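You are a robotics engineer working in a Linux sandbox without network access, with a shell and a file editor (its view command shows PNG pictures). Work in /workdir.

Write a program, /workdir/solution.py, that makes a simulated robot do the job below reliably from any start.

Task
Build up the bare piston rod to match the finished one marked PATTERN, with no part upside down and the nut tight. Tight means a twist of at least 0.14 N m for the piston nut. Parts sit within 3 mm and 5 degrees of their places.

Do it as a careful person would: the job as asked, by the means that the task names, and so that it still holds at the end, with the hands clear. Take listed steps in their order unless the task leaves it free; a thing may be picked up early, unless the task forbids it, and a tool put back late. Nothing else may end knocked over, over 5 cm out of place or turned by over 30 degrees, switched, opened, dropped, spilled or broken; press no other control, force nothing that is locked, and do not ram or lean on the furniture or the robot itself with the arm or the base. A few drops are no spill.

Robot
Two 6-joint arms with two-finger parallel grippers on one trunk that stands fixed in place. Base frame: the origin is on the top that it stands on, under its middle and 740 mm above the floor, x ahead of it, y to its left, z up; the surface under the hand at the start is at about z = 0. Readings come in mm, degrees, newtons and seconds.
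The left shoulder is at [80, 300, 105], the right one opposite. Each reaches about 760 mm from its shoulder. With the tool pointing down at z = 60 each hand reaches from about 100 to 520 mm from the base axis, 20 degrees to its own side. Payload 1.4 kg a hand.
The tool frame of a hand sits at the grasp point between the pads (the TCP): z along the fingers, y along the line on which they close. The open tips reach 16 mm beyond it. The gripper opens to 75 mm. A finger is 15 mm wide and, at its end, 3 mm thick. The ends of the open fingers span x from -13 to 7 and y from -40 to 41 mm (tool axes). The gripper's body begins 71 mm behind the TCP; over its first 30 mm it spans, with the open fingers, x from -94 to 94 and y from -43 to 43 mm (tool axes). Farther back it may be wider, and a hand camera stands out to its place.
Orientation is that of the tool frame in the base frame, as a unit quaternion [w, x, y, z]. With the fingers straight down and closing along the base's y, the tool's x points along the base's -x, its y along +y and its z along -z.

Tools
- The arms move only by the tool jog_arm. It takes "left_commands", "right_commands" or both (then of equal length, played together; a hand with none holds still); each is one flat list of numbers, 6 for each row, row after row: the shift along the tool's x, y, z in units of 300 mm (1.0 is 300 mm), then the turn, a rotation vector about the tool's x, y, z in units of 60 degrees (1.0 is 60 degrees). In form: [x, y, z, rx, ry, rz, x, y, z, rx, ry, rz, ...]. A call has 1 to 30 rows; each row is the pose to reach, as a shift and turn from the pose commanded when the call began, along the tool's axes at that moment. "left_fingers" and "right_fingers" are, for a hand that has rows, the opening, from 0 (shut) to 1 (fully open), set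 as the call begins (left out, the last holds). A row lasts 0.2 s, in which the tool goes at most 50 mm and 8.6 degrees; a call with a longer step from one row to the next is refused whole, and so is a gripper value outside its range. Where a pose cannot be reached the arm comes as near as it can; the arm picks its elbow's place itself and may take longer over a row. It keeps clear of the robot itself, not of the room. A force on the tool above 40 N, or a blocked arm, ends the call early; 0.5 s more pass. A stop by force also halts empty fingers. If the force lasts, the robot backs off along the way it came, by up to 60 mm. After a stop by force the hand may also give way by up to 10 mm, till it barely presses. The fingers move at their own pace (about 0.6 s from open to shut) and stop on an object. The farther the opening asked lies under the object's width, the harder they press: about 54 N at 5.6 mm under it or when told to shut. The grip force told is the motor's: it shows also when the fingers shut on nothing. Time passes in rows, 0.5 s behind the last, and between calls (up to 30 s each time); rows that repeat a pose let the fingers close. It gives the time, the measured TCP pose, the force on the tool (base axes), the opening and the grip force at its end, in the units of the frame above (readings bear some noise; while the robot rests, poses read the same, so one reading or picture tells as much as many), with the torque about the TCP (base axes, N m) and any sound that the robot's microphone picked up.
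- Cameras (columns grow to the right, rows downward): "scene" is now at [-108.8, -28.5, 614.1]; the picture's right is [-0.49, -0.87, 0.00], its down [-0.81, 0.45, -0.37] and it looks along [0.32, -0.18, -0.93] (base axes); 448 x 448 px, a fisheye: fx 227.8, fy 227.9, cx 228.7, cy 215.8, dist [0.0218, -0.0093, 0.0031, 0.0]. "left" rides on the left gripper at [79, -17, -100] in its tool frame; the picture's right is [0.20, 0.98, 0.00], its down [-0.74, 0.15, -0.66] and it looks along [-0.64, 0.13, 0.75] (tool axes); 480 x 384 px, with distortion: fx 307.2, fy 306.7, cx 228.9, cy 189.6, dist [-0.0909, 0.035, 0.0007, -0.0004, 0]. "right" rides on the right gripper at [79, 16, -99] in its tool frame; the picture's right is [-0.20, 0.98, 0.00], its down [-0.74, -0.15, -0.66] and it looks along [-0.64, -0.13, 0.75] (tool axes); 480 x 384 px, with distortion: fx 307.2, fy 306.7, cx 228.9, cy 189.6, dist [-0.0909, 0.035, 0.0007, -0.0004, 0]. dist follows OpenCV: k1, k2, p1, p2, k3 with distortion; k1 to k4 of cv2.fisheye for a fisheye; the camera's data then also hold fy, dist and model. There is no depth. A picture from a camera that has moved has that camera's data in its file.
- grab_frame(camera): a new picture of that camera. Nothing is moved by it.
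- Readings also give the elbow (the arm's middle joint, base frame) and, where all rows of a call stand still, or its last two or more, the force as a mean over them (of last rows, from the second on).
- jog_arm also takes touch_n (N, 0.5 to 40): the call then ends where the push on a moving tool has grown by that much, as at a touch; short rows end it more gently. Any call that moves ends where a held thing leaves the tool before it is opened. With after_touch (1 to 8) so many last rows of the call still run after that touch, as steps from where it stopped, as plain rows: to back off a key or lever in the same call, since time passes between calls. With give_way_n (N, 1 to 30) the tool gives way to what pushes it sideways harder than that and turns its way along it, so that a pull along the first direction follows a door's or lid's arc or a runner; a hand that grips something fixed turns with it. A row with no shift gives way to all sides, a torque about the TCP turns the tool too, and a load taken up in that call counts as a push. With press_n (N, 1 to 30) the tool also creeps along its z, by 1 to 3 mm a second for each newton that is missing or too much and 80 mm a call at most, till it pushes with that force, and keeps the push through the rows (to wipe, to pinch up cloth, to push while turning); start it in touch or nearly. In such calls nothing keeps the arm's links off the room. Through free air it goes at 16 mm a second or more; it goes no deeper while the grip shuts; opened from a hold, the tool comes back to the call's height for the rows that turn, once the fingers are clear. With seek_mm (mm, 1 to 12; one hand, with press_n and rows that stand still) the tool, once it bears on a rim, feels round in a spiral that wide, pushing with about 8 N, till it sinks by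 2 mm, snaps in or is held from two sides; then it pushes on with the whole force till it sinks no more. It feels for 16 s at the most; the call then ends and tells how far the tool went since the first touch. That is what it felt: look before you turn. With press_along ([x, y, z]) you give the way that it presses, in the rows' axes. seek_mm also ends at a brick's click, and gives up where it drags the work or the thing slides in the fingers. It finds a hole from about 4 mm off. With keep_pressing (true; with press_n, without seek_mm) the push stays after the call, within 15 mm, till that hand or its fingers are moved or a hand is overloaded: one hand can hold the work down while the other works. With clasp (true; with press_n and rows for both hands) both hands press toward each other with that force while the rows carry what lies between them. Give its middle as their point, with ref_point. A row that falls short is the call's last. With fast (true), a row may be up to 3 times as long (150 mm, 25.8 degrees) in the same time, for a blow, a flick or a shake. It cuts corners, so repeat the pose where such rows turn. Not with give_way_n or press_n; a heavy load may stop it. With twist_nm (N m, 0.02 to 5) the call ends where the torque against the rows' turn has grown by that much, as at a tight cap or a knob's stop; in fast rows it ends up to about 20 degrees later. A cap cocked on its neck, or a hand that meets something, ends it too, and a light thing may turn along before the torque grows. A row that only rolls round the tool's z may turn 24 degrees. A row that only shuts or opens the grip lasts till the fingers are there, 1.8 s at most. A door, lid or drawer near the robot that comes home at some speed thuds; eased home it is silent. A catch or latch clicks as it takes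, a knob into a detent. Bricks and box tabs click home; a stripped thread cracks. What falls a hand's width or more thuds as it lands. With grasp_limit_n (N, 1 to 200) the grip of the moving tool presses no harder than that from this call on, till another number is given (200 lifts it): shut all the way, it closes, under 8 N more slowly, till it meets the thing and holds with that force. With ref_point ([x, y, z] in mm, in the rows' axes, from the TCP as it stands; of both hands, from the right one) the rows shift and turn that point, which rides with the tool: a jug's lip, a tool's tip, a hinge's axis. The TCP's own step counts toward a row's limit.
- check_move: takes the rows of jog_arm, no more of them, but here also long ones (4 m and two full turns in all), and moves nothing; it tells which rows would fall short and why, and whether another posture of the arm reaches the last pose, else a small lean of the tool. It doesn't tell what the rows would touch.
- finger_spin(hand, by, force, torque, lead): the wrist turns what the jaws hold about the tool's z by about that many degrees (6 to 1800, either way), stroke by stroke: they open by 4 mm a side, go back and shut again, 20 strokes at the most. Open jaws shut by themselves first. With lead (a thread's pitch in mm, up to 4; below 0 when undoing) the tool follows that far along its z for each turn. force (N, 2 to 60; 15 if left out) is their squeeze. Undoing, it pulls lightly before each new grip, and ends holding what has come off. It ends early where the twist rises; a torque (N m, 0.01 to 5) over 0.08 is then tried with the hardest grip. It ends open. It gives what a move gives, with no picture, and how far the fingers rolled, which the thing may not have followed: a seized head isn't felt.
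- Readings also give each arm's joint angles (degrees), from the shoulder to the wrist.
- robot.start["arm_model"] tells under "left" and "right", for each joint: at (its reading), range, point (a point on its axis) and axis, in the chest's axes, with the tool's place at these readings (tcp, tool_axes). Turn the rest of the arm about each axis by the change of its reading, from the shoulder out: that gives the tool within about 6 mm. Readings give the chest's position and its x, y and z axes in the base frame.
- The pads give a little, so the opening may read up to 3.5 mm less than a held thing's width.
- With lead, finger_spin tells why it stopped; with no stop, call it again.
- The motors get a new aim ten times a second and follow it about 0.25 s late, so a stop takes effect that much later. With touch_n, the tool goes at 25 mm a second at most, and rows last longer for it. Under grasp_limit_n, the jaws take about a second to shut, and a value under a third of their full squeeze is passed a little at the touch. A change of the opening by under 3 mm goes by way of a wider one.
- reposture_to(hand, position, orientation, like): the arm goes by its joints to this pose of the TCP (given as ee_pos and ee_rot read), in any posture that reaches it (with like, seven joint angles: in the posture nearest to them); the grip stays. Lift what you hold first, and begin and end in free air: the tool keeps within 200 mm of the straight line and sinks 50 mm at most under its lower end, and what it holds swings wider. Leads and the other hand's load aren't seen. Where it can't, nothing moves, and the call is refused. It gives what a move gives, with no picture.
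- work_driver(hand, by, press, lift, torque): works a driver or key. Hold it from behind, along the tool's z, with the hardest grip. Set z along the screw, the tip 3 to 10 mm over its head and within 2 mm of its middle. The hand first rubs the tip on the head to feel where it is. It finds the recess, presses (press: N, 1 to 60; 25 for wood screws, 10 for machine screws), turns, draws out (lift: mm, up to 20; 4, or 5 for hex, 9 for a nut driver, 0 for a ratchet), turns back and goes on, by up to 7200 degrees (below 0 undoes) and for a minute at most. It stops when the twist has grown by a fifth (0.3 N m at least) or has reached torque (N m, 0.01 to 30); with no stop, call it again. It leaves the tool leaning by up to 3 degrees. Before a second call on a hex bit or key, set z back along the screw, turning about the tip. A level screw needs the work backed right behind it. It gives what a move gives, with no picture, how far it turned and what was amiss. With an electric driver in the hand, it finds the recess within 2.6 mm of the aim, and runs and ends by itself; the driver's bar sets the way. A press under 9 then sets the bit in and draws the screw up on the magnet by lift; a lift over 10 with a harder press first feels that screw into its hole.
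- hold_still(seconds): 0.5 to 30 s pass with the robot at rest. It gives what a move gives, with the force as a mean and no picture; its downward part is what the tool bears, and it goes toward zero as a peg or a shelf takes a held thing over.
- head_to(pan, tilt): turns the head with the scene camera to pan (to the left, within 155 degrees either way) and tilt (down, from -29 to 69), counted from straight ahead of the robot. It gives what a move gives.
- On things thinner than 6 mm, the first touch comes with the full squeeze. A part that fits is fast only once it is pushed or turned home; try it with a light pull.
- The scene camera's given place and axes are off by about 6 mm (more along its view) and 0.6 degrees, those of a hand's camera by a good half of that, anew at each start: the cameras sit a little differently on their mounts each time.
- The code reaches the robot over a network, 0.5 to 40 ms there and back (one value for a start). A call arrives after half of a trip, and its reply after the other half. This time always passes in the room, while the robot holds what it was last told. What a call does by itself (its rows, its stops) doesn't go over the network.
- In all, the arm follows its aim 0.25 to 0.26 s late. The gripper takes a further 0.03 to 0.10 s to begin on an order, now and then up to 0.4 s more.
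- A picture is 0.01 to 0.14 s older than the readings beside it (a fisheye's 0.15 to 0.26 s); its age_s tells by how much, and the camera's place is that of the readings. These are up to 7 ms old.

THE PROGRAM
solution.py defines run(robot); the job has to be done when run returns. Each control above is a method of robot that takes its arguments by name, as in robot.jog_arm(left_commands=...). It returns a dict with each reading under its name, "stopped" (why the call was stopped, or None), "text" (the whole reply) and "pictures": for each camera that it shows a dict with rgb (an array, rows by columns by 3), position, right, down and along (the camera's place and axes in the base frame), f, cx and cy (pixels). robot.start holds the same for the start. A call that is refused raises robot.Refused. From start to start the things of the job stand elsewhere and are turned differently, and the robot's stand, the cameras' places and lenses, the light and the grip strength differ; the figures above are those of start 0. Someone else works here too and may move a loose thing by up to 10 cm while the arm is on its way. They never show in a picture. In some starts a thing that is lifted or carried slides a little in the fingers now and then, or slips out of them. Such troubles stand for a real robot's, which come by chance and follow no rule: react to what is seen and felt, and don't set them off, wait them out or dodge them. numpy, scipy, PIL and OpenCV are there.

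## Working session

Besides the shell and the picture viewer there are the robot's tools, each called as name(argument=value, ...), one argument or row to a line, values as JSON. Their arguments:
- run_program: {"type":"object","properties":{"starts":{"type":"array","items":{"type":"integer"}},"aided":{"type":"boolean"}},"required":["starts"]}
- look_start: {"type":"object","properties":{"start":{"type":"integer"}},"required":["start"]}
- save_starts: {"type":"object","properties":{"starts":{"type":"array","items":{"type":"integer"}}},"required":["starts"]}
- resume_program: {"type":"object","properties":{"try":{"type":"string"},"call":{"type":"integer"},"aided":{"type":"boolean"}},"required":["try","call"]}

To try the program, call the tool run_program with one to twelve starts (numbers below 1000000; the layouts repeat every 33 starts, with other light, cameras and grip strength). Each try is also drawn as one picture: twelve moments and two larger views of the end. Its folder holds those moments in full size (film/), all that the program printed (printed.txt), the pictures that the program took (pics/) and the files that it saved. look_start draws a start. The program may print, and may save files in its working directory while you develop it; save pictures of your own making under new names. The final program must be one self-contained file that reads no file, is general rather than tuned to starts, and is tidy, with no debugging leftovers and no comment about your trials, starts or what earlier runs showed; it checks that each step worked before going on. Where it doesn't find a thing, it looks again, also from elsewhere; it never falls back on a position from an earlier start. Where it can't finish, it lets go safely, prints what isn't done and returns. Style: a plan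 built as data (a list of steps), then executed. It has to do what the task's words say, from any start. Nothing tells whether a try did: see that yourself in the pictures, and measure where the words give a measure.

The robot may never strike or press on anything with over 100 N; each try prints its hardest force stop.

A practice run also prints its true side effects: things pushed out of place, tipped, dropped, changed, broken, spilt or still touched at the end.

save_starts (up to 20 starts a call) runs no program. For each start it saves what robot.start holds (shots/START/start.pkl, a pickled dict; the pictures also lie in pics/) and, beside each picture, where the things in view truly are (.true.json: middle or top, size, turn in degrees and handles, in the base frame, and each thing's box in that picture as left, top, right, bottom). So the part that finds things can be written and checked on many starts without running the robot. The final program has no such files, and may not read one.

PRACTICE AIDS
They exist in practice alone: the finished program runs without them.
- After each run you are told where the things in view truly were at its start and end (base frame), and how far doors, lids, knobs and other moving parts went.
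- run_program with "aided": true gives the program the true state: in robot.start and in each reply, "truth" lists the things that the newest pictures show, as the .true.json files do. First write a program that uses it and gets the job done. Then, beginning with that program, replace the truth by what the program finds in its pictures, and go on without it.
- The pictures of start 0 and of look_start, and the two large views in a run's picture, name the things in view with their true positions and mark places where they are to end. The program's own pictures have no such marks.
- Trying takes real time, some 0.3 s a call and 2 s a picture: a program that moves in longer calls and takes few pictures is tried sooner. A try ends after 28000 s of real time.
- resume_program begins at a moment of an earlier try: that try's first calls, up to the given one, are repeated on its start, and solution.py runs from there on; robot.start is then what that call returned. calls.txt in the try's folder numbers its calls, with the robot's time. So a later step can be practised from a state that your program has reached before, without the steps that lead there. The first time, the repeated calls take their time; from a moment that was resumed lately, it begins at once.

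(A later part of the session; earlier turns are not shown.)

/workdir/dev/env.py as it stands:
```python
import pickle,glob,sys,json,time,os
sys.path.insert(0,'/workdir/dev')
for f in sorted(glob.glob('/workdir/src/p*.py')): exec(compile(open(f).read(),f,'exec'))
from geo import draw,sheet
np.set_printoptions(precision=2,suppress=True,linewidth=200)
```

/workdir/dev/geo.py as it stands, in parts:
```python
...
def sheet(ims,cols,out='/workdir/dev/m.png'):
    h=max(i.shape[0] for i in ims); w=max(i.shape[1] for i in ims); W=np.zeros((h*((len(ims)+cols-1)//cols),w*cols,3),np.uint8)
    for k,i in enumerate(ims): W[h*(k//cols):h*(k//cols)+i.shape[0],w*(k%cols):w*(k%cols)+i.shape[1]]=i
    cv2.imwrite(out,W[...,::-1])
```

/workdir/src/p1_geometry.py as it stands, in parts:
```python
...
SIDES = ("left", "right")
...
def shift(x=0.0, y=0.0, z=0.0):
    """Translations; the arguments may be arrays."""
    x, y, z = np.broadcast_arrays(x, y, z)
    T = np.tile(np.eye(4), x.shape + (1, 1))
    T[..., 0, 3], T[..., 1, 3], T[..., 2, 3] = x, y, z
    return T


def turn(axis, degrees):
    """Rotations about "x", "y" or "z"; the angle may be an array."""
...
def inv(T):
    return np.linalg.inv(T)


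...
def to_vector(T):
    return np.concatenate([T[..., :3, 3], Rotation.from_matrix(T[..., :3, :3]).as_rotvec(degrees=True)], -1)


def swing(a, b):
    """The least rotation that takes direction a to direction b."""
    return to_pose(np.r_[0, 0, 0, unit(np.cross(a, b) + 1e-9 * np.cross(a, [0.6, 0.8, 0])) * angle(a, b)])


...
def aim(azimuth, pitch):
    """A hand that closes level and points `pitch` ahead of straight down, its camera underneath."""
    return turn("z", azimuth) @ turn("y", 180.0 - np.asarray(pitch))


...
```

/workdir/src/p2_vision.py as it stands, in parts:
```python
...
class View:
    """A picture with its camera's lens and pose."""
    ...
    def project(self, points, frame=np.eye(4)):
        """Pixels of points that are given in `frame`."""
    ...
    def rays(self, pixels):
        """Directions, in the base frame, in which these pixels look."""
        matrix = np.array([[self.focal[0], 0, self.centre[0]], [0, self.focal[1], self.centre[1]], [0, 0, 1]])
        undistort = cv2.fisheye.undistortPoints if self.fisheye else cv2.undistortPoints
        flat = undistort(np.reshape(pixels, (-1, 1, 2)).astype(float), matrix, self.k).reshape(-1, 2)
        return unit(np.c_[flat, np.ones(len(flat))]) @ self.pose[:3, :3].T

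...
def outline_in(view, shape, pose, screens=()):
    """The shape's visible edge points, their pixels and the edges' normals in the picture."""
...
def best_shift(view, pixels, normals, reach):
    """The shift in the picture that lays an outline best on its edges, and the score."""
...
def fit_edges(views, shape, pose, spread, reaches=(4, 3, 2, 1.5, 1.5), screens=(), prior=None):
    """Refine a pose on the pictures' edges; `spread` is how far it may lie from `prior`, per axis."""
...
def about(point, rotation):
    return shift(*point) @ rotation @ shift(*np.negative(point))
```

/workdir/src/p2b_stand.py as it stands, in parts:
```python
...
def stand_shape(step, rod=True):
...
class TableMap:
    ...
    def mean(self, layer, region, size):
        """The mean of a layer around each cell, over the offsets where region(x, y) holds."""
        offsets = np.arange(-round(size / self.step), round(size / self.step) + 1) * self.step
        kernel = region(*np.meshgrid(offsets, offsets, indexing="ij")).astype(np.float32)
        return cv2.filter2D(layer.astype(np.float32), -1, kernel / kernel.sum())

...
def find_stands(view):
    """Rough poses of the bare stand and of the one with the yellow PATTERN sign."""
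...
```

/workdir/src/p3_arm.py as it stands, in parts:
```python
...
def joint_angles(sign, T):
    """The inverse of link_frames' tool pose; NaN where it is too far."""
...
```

View /workdir/dev/m.png

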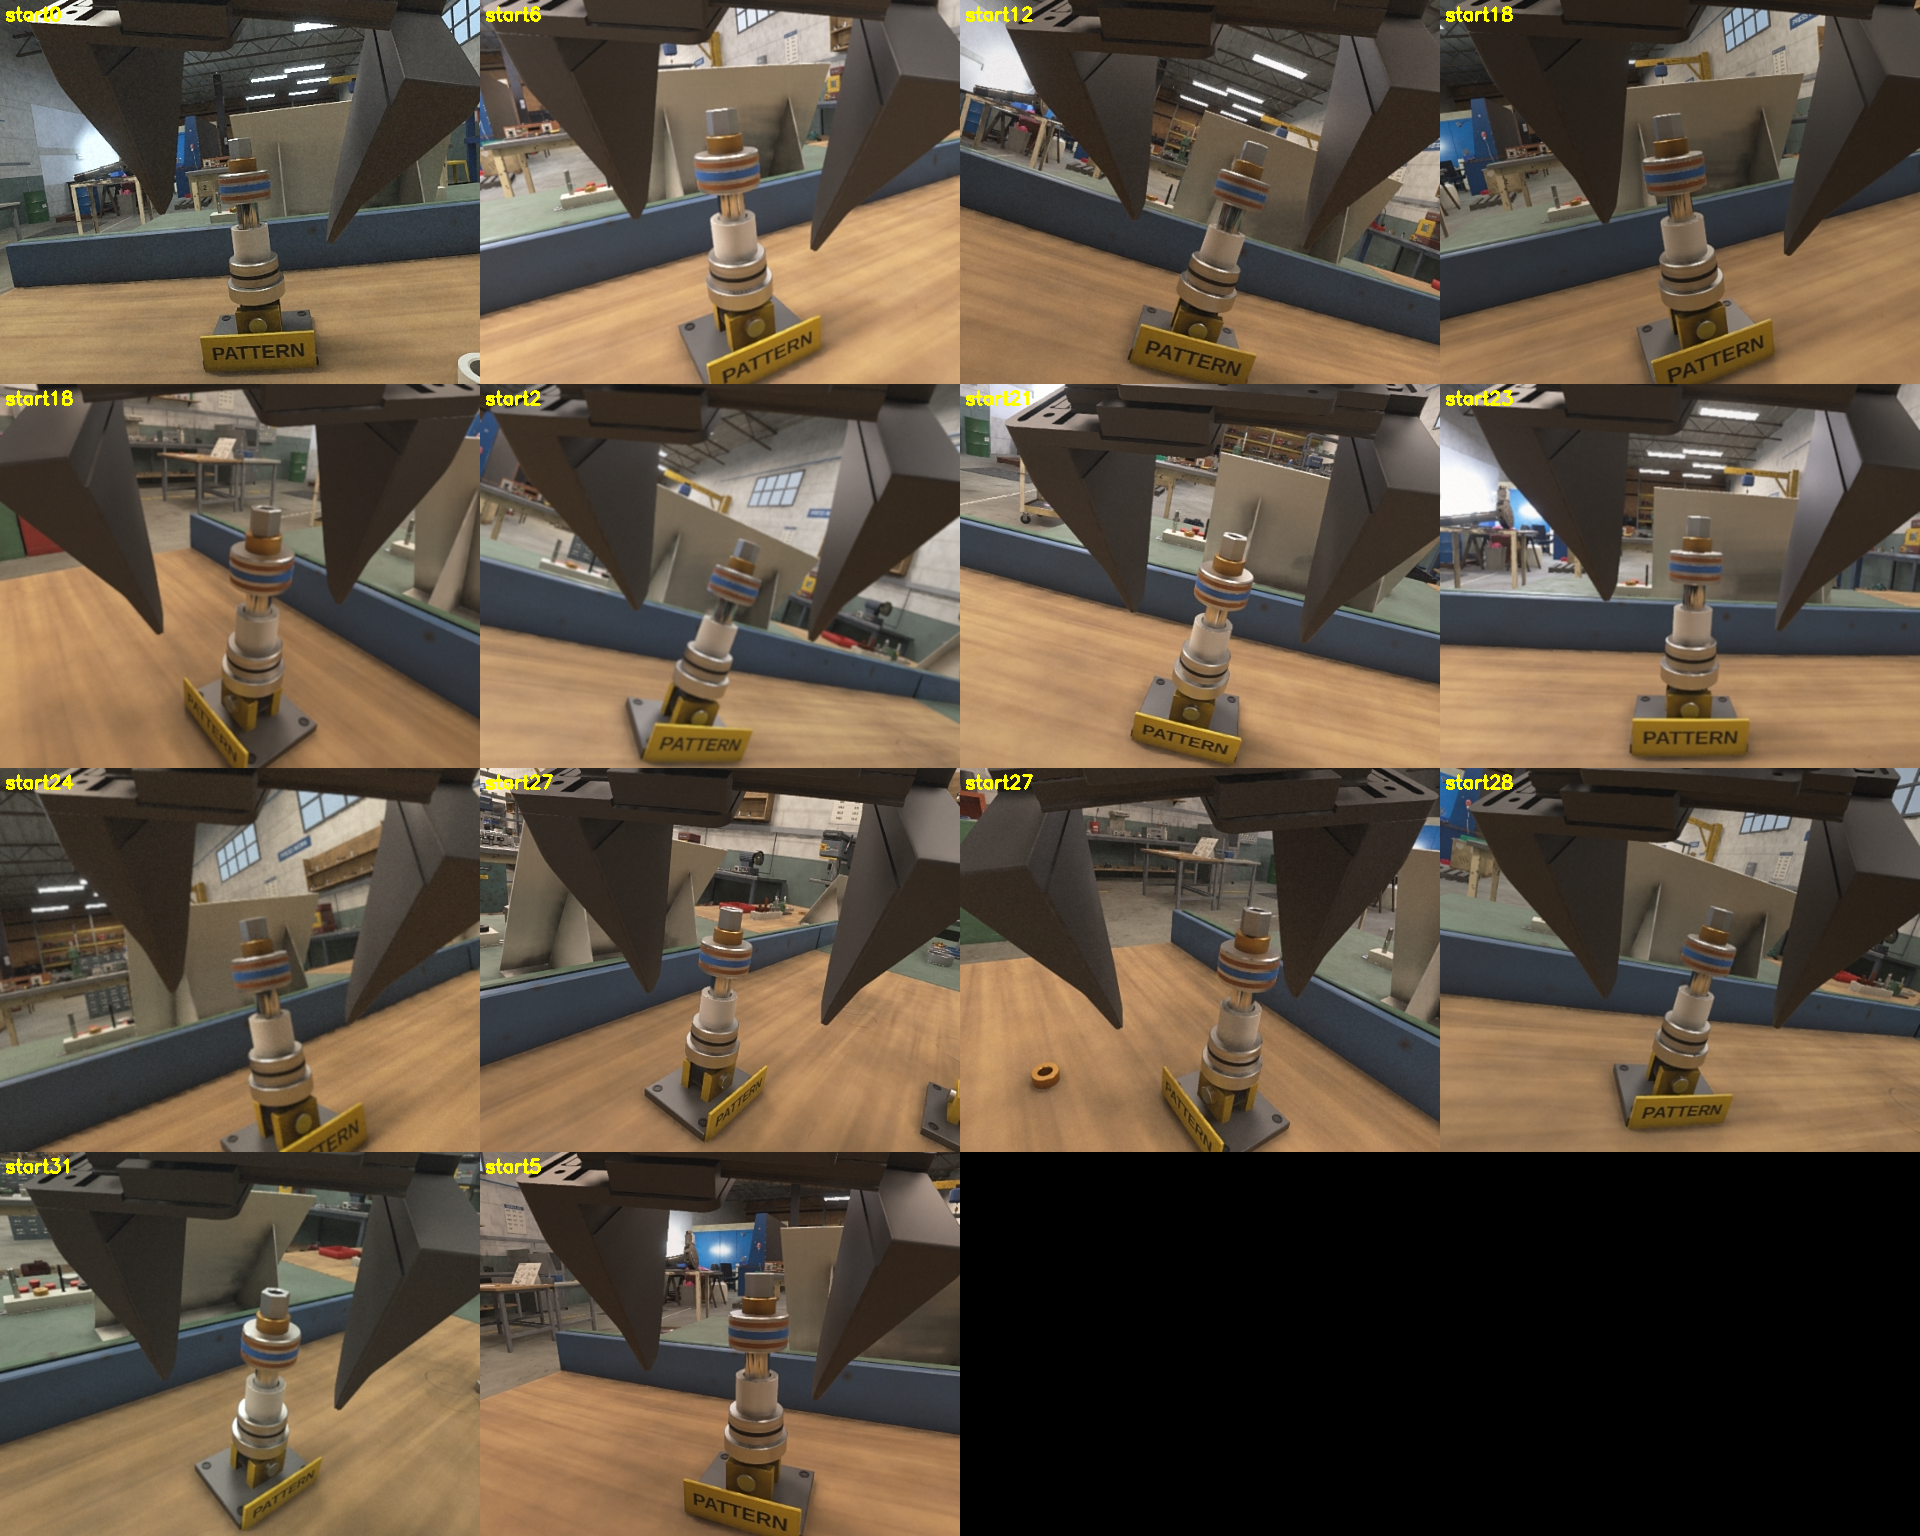

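```bash
cd /workdir && cat > dev/t12.py <<'EOF'
exec(open('/workdir/dev/env.py').read())
import os
if not os.path.exists('dev/stands.pkl'):
    S={}
    for k in range(33):
        st=pickle.load(open(f'shots/{k}/start.pkl','rb')); v=View(st['pictures']['scene']); a,b=find_stands(v); S[k]=(a,b)
    pickle.dump(S,open('dev/stands.pkl','wb'))
S=pickle.load(open('dev/stands.pkl','rb'))
lim=np.array([[-148,173],[-88,118],[2,175],[-88,88],[2,178],[-118,118]]).T
def slack(q): return np.nan_to_num(np.minimum(q-lim[0],lim[1]-q),nan=-90).min(-1)
az=np.arange(-180,180,2.)
for k in range(33):
    a=S[k][0]; s=f'{k:2d} {a[0,3]:4.0f} {a[1,3]:4.0f} |'
    for sign in(1,-1):
        for p in(-25,-30,-35,-45,-60):
            best=[]
            for z in (80,160,228):
                T=shift(a[0,3],a[1,3],z)@aim(az,p); sl=slack(joint_angles(sign,T)); best.append(sl.max())
            s+=f' {min(best):4.0f}'
        s+=' |'
    print(s)
EOF
python3 dev/t12.py
```

```text
 0  222  -24 |    6    8   11   16   21 |    6    8   11   15   22 |
 1  336   27 |    5    8   10   15   21 |    2    5    8   14   18 |
 2  378  -27 |    0    4    7   12   18 |    3    6    9   14   20 |
 3  339   24 |    4    8   10   15   21 |    3    6    9   13   19 |
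 4  327  -24 |    3    6    9   14   20 |    5    7   10   15   19 |
 5  231  -66 |    4    7   10   14   19 |    5    8   10   15   21 |
 6  297   45 |    6    8   11   15   21 |    3    6    9   14   20 |
 7  378   75 |    5    8   10   15   21 |   -5   -1    3    9   15 |
 8  375  -27 |    0    3    6   12   18 |    3    6    9   14   19 |
 9  330   27 |    5    8   10   15   21 |    3    6    8   14   19 |
10  285   24 |    6    8   11   16   22 |    4    8   10   15   20 |
11  324  -69 |    0    4    7   12   18 |    6    8   11   16   22 |
12  393   69 |    4    7   10   15   19 |   -8   -2    2    7   15 |
13  342  -87 |   -3    0    5   10   16 |    6    8   11   16   22 |
14  285  -24 |    4    8   10   15   20 |    6    8   11   16   22 |
15  339 -120 |  -11   -3    1    7   14 |    6    9   11   16   22 |
16  225  -75 |    4    7    9   14   20 |    5    8   10   14   21 |
17  339   30 |    5    7   10   14   20 |    2    5    8   13   18 |
18  279 -174 |  -21  -10   -2    5   11 |    4    6    9   13   18 |
19  291 -174 |  -25  -14   -7    3   10 |    4    7    9   13   20 |
20  231  -21 |    5    8   11   15   21 |    6    9   11   16   22 |
21  285 -120 |   -2    1    5   10   16 |    5    8   11   15   21 |
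22  339   27 |    5    7   10   15   21 |    2    5    8   13   18 |
23  282   42 |    6    9   11   15   21 |    3    7   10   14   19 |
24  282   36 |    6    9   11   16   22 |    4    7   10   14   20 |
25  273  -18 |    5    7   11   15   20 |    6    8   11   16   22 |
26  336   30 |    5    8   11   15   20 |    2    5    8   14   18 |
27  315 -165 |  -27  -14   -8    4   11 |    5    8   10   15   21 |
28  372   78 |    5    8   10   15   20 |   -5   -0    3    9   15 |
29  312   24 |    5    8   11   15   21 |    4    6    9   14   20 |
30  228  -15 |    5    9   11   15   20 |    6    9   11   15   21 |
31  231  -18 |    5    9   11   15   21 |    6    9   11   16   22 |
32  231 -165 |   -6   -1    2    8   15 |    1    3    5    9   15 |
```

```bash
cd /workdir && cat > dev/t13.py <<'EOF'
exec(open('/workdir/dev/env.py').read())
L=pickle.load(open('runs/006_start1/log.pkl','rb'))
ims=[]
for i,l in enumerate(L['log']):
    if l['tag']:
        print(i,l['tag'],l['cam'],l['r'][l['cam']+'_finger_gap'] if l['cam']!='scene' else '')
        if l['cam']!='scene':
            im=(255*(l['pic']['rgb']/255.)**0.6).astype(np.uint8); ims.append(cv2.resize(im,None,fx=2,fy=2,interpolation=cv2.INTER_CUBIC))
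sheet(ims,2)
EOF
python3 dev/t13.py
```

```text
14 half left 38.0
15 shut left 0.0
30 half right 38.0
31 shut right 0.0
32 hand right 74.2
33 hand right 74.2
34 hand right 74.2
35 hand scene 
```

View /workdir/dev/m.png

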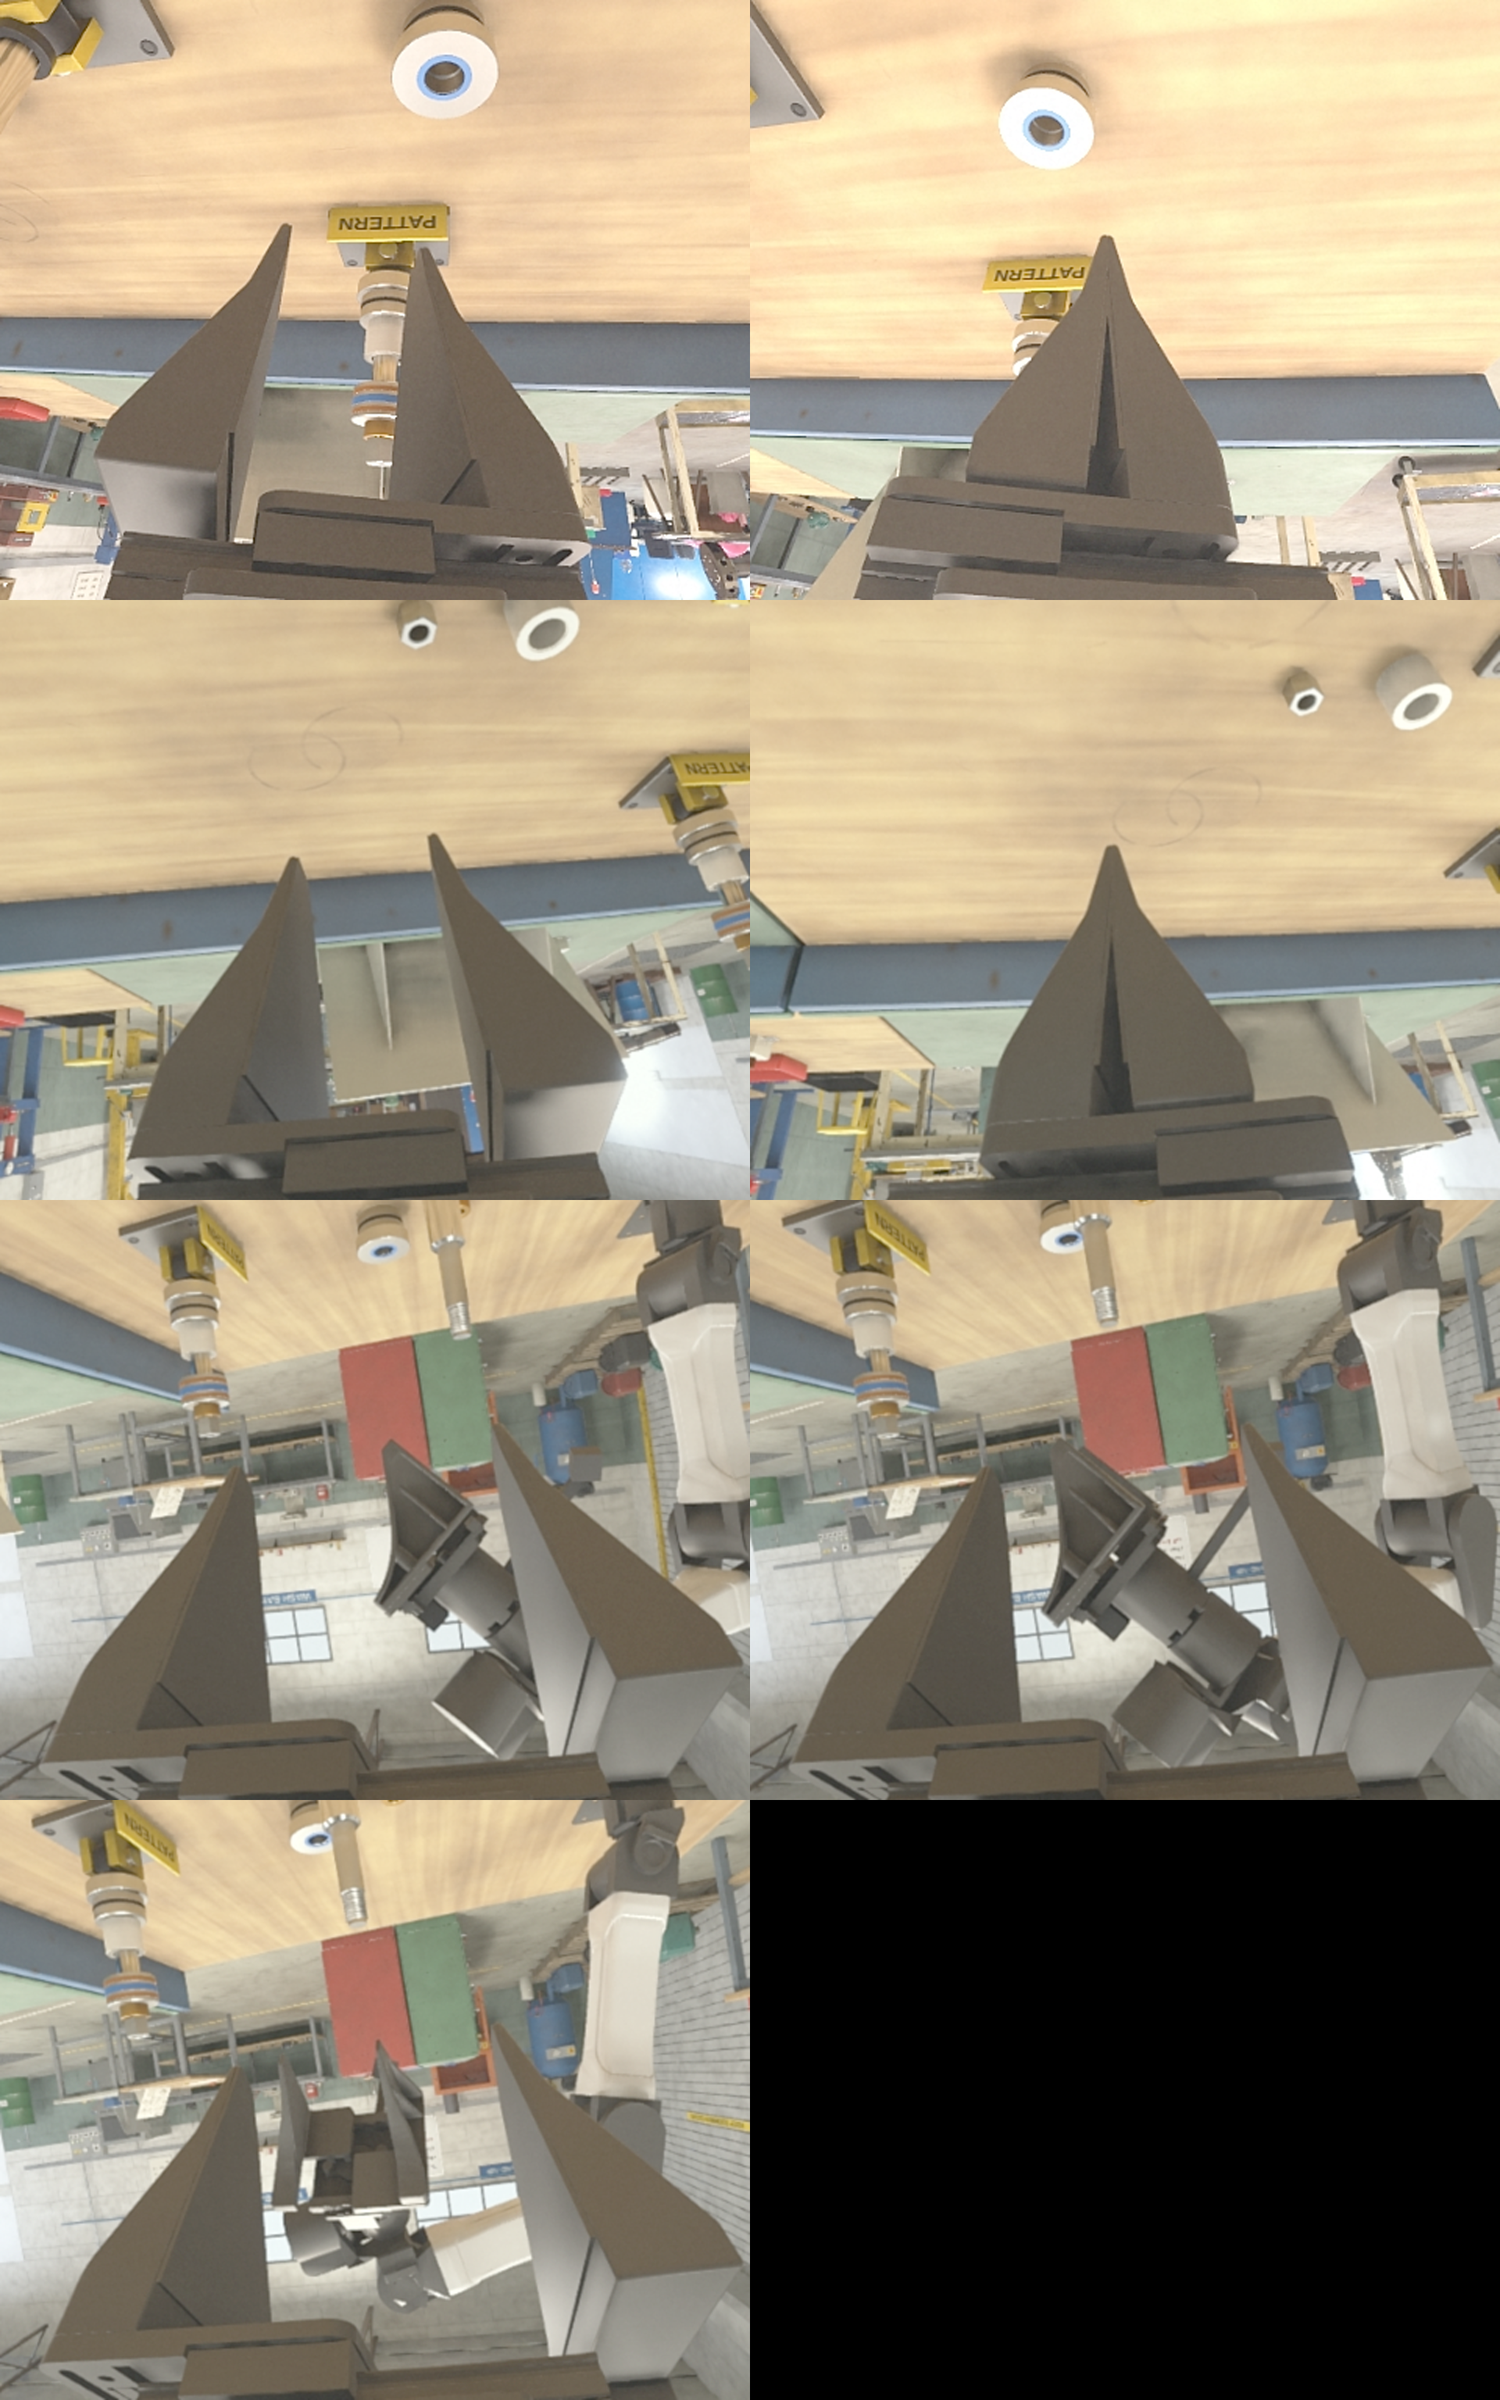

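```bash
cd /workdir
cat > dev/t14.py <<'EOF'
exec(open('/workdir/dev/env.py').read())
L=pickle.load(open('runs/006_start1/log.pkl','rb'))
def rp(r,s):
    T=shift(*r[s+'_ee_pos']); T[:3,:3]=Rotation.from_quat(np.roll(r[s+'_ee_rot'],-1)).as_matrix(); return T
k=1.575
# (log index, finger sign in picture, pixel)
obs={'tip':[(14,-1,(290,228)),(14,1,(428,251)),(15,-1,(1113-756,238)),(30,-1,(297,865-605)),(30,1,(436,842-605)),(31,1,(1124-756,853-605)),(32,-1,(246,1480-1210)),(32,1,(500,1437-1210))],
'kink':[(14,-1,(250,288)),(14,1,(460,308)),(15,-1,(1090-756,298)),(15,1,(1142-756,305)),(30,-1,(265,925-605)),(30,1,(476,903-605)),(31,-1,(1097-756,918-605)),(31,1,(1148-756,912-605)),(32,1,(548,1497-1210))],
'hip':[(14,-1,(108,425)),(14,1,(562,455)),(15,-1,(982-756,438)),(15,1,(1230-756,458)),(30,-1,(160,1075-605)),(30,1,(618,1042-605)),(31,-1,(1015-756,1062-605)),(31,1,(1254-756,1055-605)),(32,-1,(85,1682-1210)),(32,1,(725,1638-1210))],
'foot':[(14,-1,(97,460)),(15,-1,(975-756,478)),(30,1,(632,1080-605)),(31,1,(1265-756,1095-605)),(32,1,(748,1680-1210))]}
for n,o in obs.items():
    def f(x):
        r=[]
        for i,s,p in o:
            l=L['log'][i]; c=l['cam']; st=L['start']; M=inv(rp(st,c))@View(st['pictures'][c]).given_pose
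            v=View(l['pic'],M); r+=list(v.project(np.array([x[0],s*(l['r'][c+'_finger_gap']/2+x[1]),x[2]]))-np.array(p)/k)
        return r
    r=least_squares(f,[0,3,0.]); print(n,r.x,r.fun)
for f in sorted(glob.glob('runs/00[78]_*/log.pkl')):
    st=pickle.load(open(f,'rb'))['start']
    print(f,*[to_vector(inv(rp(st,c))@View(st['pictures'][c]).given_pose) for c in SIDES], st['pictures']['left']['f'],st['pictures']['left']['cx'],st['pictures']['left']['cy'])
EOF
python3 dev/t14.py
```

```text
tip [-4.66  2.48 21.8 ] [ 0.4   2.33  0.23  2.64 -2.65  2.65 -0.96 -1.   -2.43 -1.25  1.58 -1.59 -2.98 -1.32 -4.9  -1.27]
kink [-4.51  8.25 -6.43] [ 3.74  0.32  0.16  7.57 -2.71  1.18  3.67  2.8  -0.33  2.09 -5.75 -3.8  -5.45 -0.11  1.2  -2.33 -6.27 -3.83]
hip [ -6.91  27.45 -48.4 ] [  7.23  -0.79   4.46  11.96  -4.08  -0.83   8.6    5.25  -1.26   4.21 -10.15  -6.69 -12.79   7.63   3.45  -6.74   0.99   7.   -17.39  -9.26]
foot [  3.33  24.91 -63.37] [-2.66  6.39 -1.6   4.43 -2.43 -1.42 -1.32 -1.51 -0.59 -7.83]
runs/007_start0/log.pkl [  80.53  -16.84 -100.63  -34.41  -27.88   74.71] [  78.13   16.35 -100.81  -29.53  -36.15   96.81] 307.2 228.9 189.6
runs/007_start6/log.pkl [  80.76  -16.08 -100.45  -34.27  -27.9    74.8 ] [  78.27   16.33 -100.81  -29.51  -36.29   96.78] 307.2 228.9 189.6
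runs/008_start12/log.pkl [  78.17  -17.99 -100.36  -34.36  -27.97   74.81] [  78.93   17.04 -100.78  -29.43  -36.27   96.86] 307.2 228.9 189.6
runs/008_start18/log.pkl [  79.36  -14.88 -100.5   -34.34  -27.96   74.78] [  79.26   15.49 -101.04  -29.55  -36.3    96.74] 307.2 228.9 189.6
runs/008_start2/log.pkl [  77.96  -15.69 -100.03  -34.38  -27.86   74.76] [ 79.73  16.34 -99.99 -29.45 -36.22  96.8 ] 307.2 228.9 189.6
runs/008_start21/log.pkl [  78.06  -15.29 -100.07  -34.42  -28.03   74.69] [  79.36   16.08 -100.79  -29.43  -36.21   96.68] 307.2 228.9 189.6
runs/008_start23/log.pkl [  80.77  -17.08 -100.13  -34.41  -27.98   74.84] [  78.33   16.55 -100.43  -29.48  -36.26   96.89] 307.2 228.9 189.6
runs/008_start24/log.pkl [ 77.94 -17.94 -99.87 -34.33 -28.01  74.7 ] [  79.23   16.74 -100.35  -29.43  -36.34   96.81] 307.2 228.9 189.6
runs/008_start27/log.pkl [  79.64  -18.14 -100.29  -34.35  -27.81   74.77] [  78.54   16.87 -100.81  -29.46  -36.09   96.77] 307.2 228.9 189.6
runs/008_start28/log.pkl [ 77.93 -17.54 -99.99 -34.38 -27.97  74.65] [  79.14   17.04 -100.42  -29.49  -36.35   96.73] 307.2 228.9 189.6
runs/008_start31/log.pkl [  79.04  -17.84 -100.13  -34.39  -27.93   74.69] [  78.77   16.99 -100.51  -29.51  -36.23   96.7 ] 307.2 228.9 189.6
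runs/008_start5/log.pkl [  79.56  -14.98 -100.05  -34.38  -28.04   74.77] [  79.06   15.58 -100.41  -29.49  -36.2    96.8 ] 307.2 228.9 189.6
```

```bash
cd /workdir && cat > dev/cal0.py <<'EOF'
exec(open('/workdir/dev/env.py').read())
def rp(r,s):
    T=shift(*r[s+'_ee_pos']); T[:3,:3]=Rotation.from_quat(np.roll(r[s+'_ee_rot'],-1)).as_matrix(); return T
def rq(r,s): return np.delete(r[s+'_joint angles'],2)
FINGER=np.array([(1,0,18),(-6,0,18),(1,3,18),(-6,3,18),(5,25,-52),(7,25,-64),(7,0,-60),(-95,0,-58),(-95,15,-58)],float)
RACK=np.array([(x,y,z) for x in(-100,9) for y in(-65,65) for z in(-58,-85)],float)
def mask(v,tool,gap,grow=7):
    m=np.zeros(v.rgb.shape[:2],np.uint8)
    for P in [FINGER*[1,s,1]+[0,s*gap/2,0] for s in(-1,1)]+[RACK]:
        h=cv2.convexHull(np.round(v.project(P,tool)).astype(np.int32)); cv2.fillConvexPoly(m,h,1); cv2.polylines(m,[h],True,1,2*grow+1)
    return m
if __name__=='__main__':
  ims=[]
  for f in sorted(glob.glob('runs/008_*/log.pkl'))[:4]:
    L=pickle.load(open(f,'rb')); st=L['start']
    for i in(3,8,-3,-6):
        l=L['log'][i]; c=l['cam']; M=inv(rp(st,c))@View(st['pictures'][c]).given_pose; T=rp(l['r'],c); v=View(l['pic'],T@M)
        m=mask(v,T,75); im=v.rgb.copy(); im[cv2.morphologyEx(m,cv2.MORPH_GRADIENT,np.ones((2,2)))>0]=(255,0,0); ims.append(im)
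  sheet(ims,4)
EOF
python3 dev/cal0.py
```

```text
(no output)
```

View /workdir/dev/m.png

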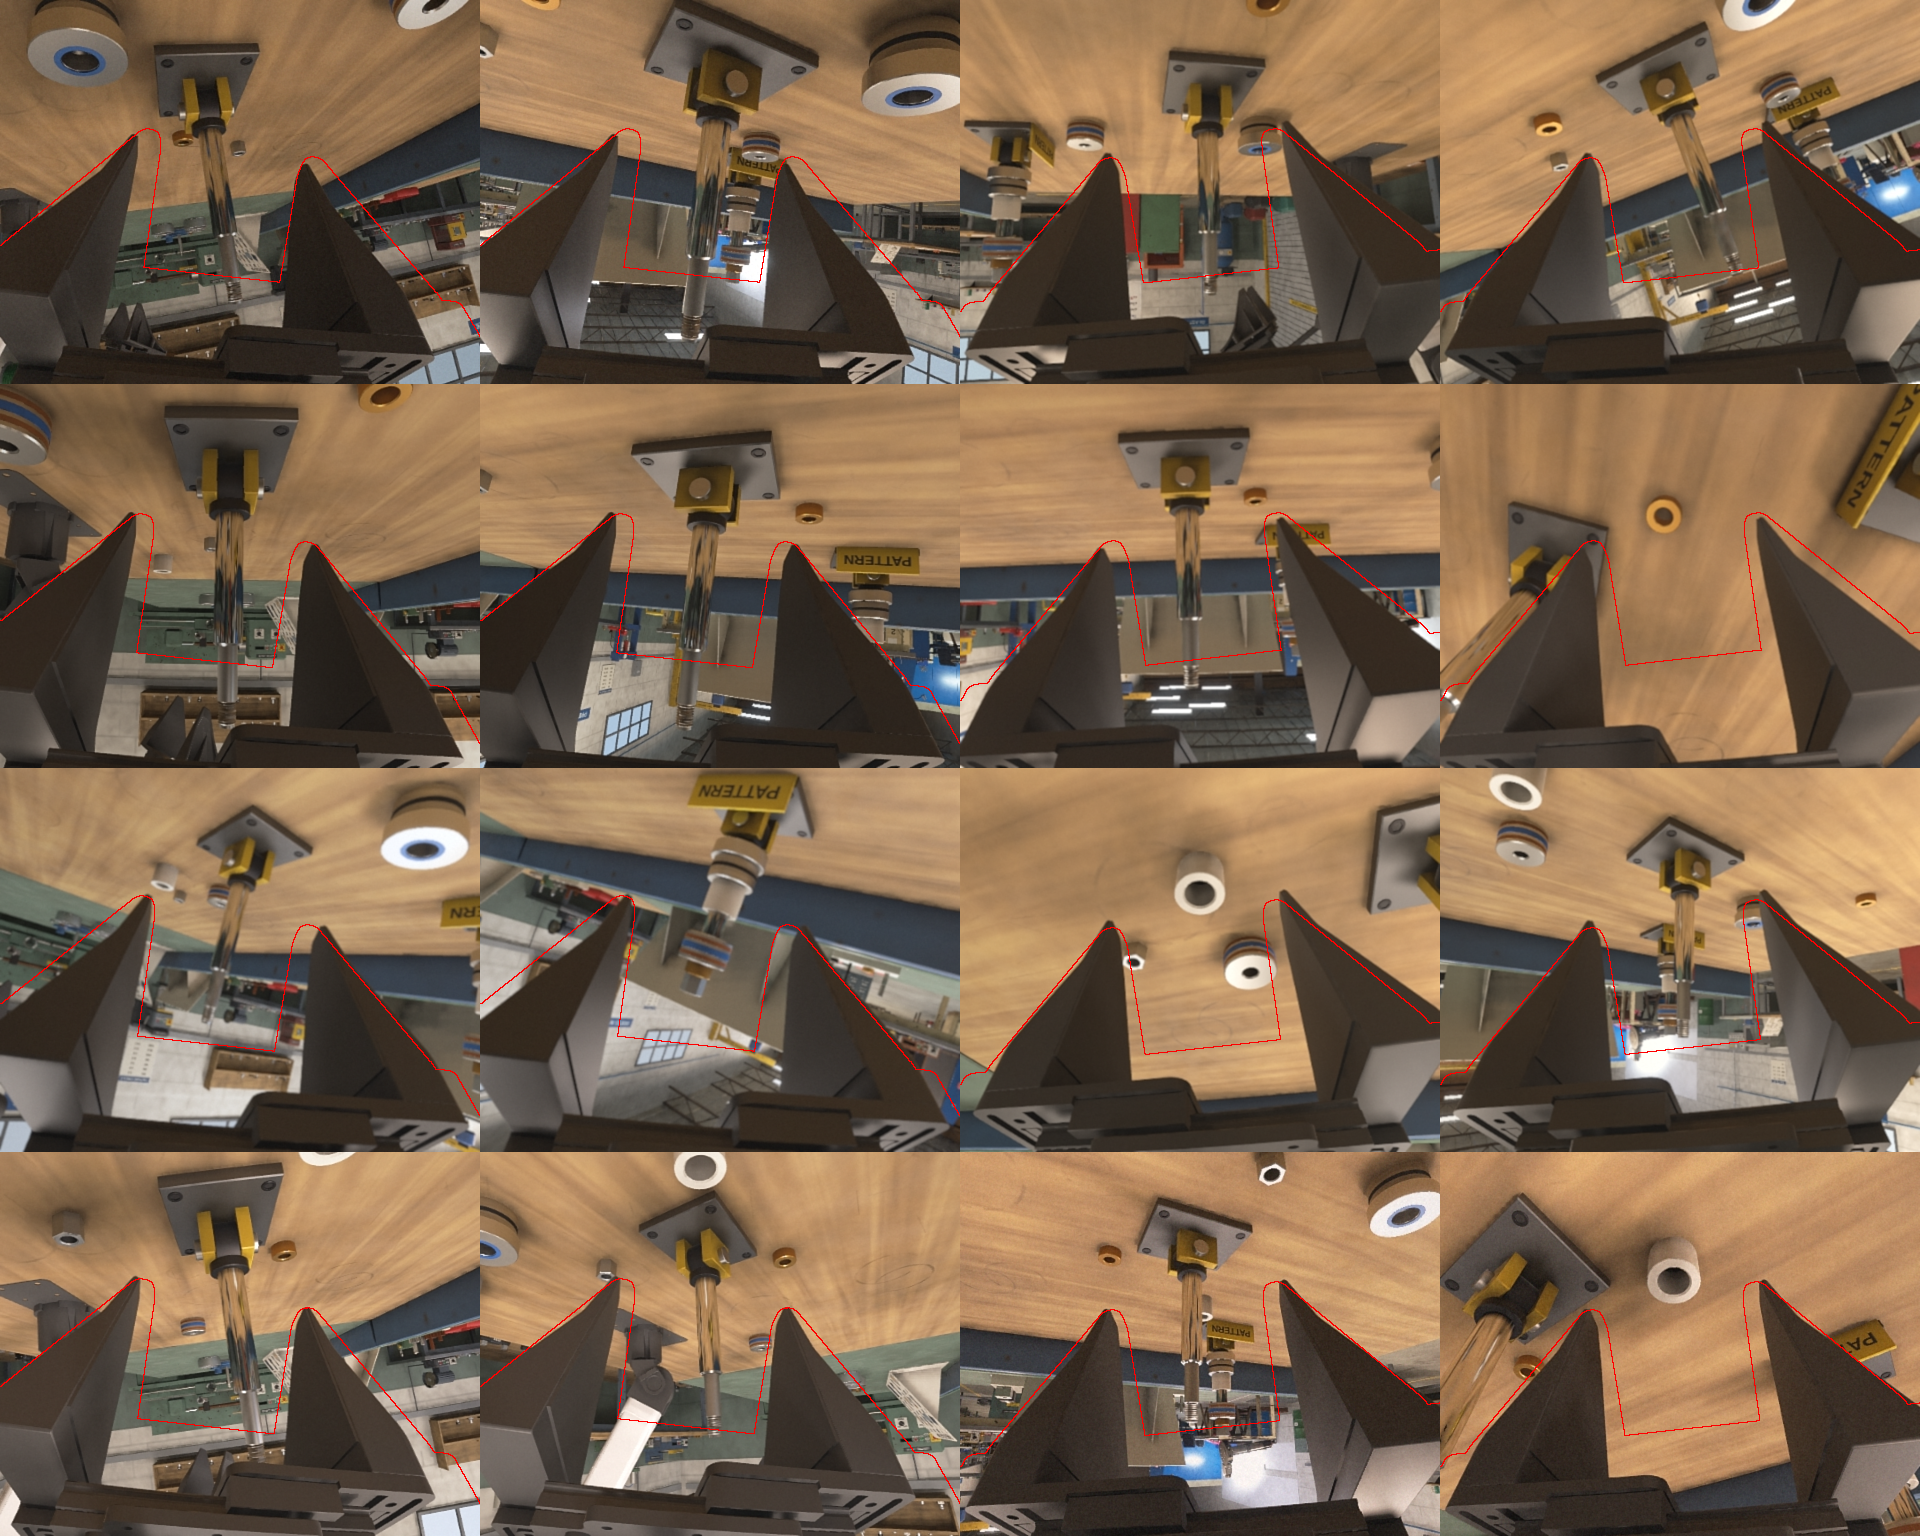

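```bash
cd /workdir && sed -i 's/for z in(-58,-85)\]/for z in(-70,-85)]/; s/(-95,0,-58),(-95,15,-58)/(-95,0,-70),(-95,15,-70)/' dev/cal0.py && cat > dev/cal1.py <<'EOF'
exec(open('/workdir/dev/cal0.py').read().split("if __name__")[0])
def search(v,shape,pose,reach,rolls=(-6,-3,0,3,6),depths=(-15,0,15)):
    best=None; C=v.pose
    for roll in rolls:
        for d in depths:
            T=C@shift(z=d)@turn('z',roll)@inv(C)@pose
            P,px,n=outline_in(v,shape,T); dd,s=best_shift(v,px,n,reach)
            if best is None or s>best[0]:
                a,b=v.rays(np.array([px.mean(0),px.mean(0)+dd])); best=(s,about(C[:3,3],swing(a,b))@T)
    return best
S=stand_shape(3); out={}
for f in sorted(glob.glob('runs/00[78]_*/log.pkl')):
    L=pickle.load(open(f,'rb')); st=L['start']; v=View(L['log'][0]['pic']); a,b=find_stands(v); a=fit_edges([v],stand_shape(4),a,(10,10,.1,.1,.1,6),(2,1.5,1.5)).pose
    obs=[]; t=time.time()
    for i,l in enumerate(L['log']):
        if l['tag']!='stand': continue
        c=l['cam']; M=inv(rp(st,c))@View(st['pictures'][c]).given_pose; T=rp(l['r'],c); v=View(l['pic'],T@M); v.blocked=mask(v,T,75,14)
        s,P=search(v,S,a,55); F=fit_edges([v],S,P,(30,30,30,8,8,8),(5,4,3,2,1.5,1.5))
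        obs.append(dict(i=i,side=c,q=rq(l['r'],c),read=T,M=M,seen=inv(v.pose)@F.pose,cov=F.covariance,quality=F.quality,share=F.seen,score=s))
    print(f,round(time.time()-t,1),np.array([o['quality'] for o in obs]),flush=True)
    out[f]=dict(stand=a,obs=obs)
pickle.dump(out,open('dev/cal1.pkl','wb'))
EOF
python3 dev/cal1.py
```

```text
runs/007_start0/log.pkl 5.2 [0.81 0.75 0.74 0.81 0.79 0.72 0.79 0.81 0.79 0.8  0.82 0.89 0.85 0.81 0.85 0.85 0.86 0.78 0.74 0.75 0.82 0.77 0.87 0.71]
runs/007_start6/log.pkl 4.7 [0.73 0.79 0.71 0.78 0.75 0.75 0.76 0.83 0.68 0.79 0.78 0.67 0.79 0.82 0.87 0.85 0.82 0.78 0.83 0.78 0.82 0.8  0.75 0.91]
runs/008_start12/log.pkl 4.8 [0.7  0.77 0.86 0.84 0.75 0.77 0.86 0.75 0.71 0.78 0.76 0.73 0.77 0.78 0.78 0.78 0.79 0.69 0.73 0.68 0.78 0.68 0.81 0.72]
runs/008_start18/log.pkl 5.0 [0.8  0.71 0.75 0.84 0.78 0.82 0.73 0.75 0.75 0.76 0.76 0.73 0.76 0.77 0.72 0.83 0.77 0.86 0.78 0.85 0.76 0.69 0.77 0.7 ]
runs/008_start2/log.pkl 5.0 [0.68 0.7  0.79 0.75 0.73 0.85 0.73 0.7  0.71 0.73 0.77 0.72 0.73 0.82 0.77 0.87 0.87 0.77 0.7  0.75 0.71 0.76 0.75 0.83]
runs/008_start21/log.pkl 5.1 [0.82 0.83 0.77 0.8  0.76 0.78 0.8  0.8  0.7  0.74 0.72 0.78 0.83 0.81 0.84 0.81 0.71 0.78 0.84 0.84 0.79 0.78 0.74 0.77]
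runs/008_start23/log.pkl 5.5 [0.69 0.73 0.8  0.74 0.73 0.78 0.87 0.87 0.71 0.74 0.8  0.62 0.7  0.88 0.87 0.79 0.8  0.82 0.82 0.84 0.81 0.8  0.73 0.78]
runs/008_start24/log.pkl 5.0 [0.7  0.68 0.75 0.71 0.67 0.7  0.65 0.67 0.78 0.64 0.8  0.71 0.66 0.78 0.83 0.73 0.67 0.64 0.74 0.71 0.69 0.71 0.69 0.68]
runs/008_start27/log.pkl 4.7 [0.72 0.86 0.74 0.83 0.9  0.82 0.77 0.77 0.86 0.73 0.73 0.8  0.8  0.82 0.86 0.76 0.76 0.77 0.8  0.87 0.8  0.8  0.82 0.81]
runs/008_start28/log.pkl 5.2 [0.76 0.77 0.76 0.83 0.79 0.75 0.76 0.78 0.89 0.79 0.77 0.76 0.74 0.74 0.79 0.79 0.75 0.83 0.84 0.71 0.75 0.77 0.71 0.74]
runs/008_start31/log.pkl 4.9 [0.76 0.78 0.73 0.79 0.75 0.82 0.71 0.86 0.84 0.78 0.78 0.78 0.66 0.74 0.63 0.68 0.8  0.73 0.76 0.8  0.83 0.78 0.75 0.77]
runs/008_start5/log.pkl 4.9 [0.78 0.76 0.81 0.8  0.77 0.77 0.7  0.84 0.82 0.79 0.75 0.73 0.81 0.78 0.74 0.79 0.76 0.87 0.78 0.85 0.77 0.79 0.86 0.79]
```

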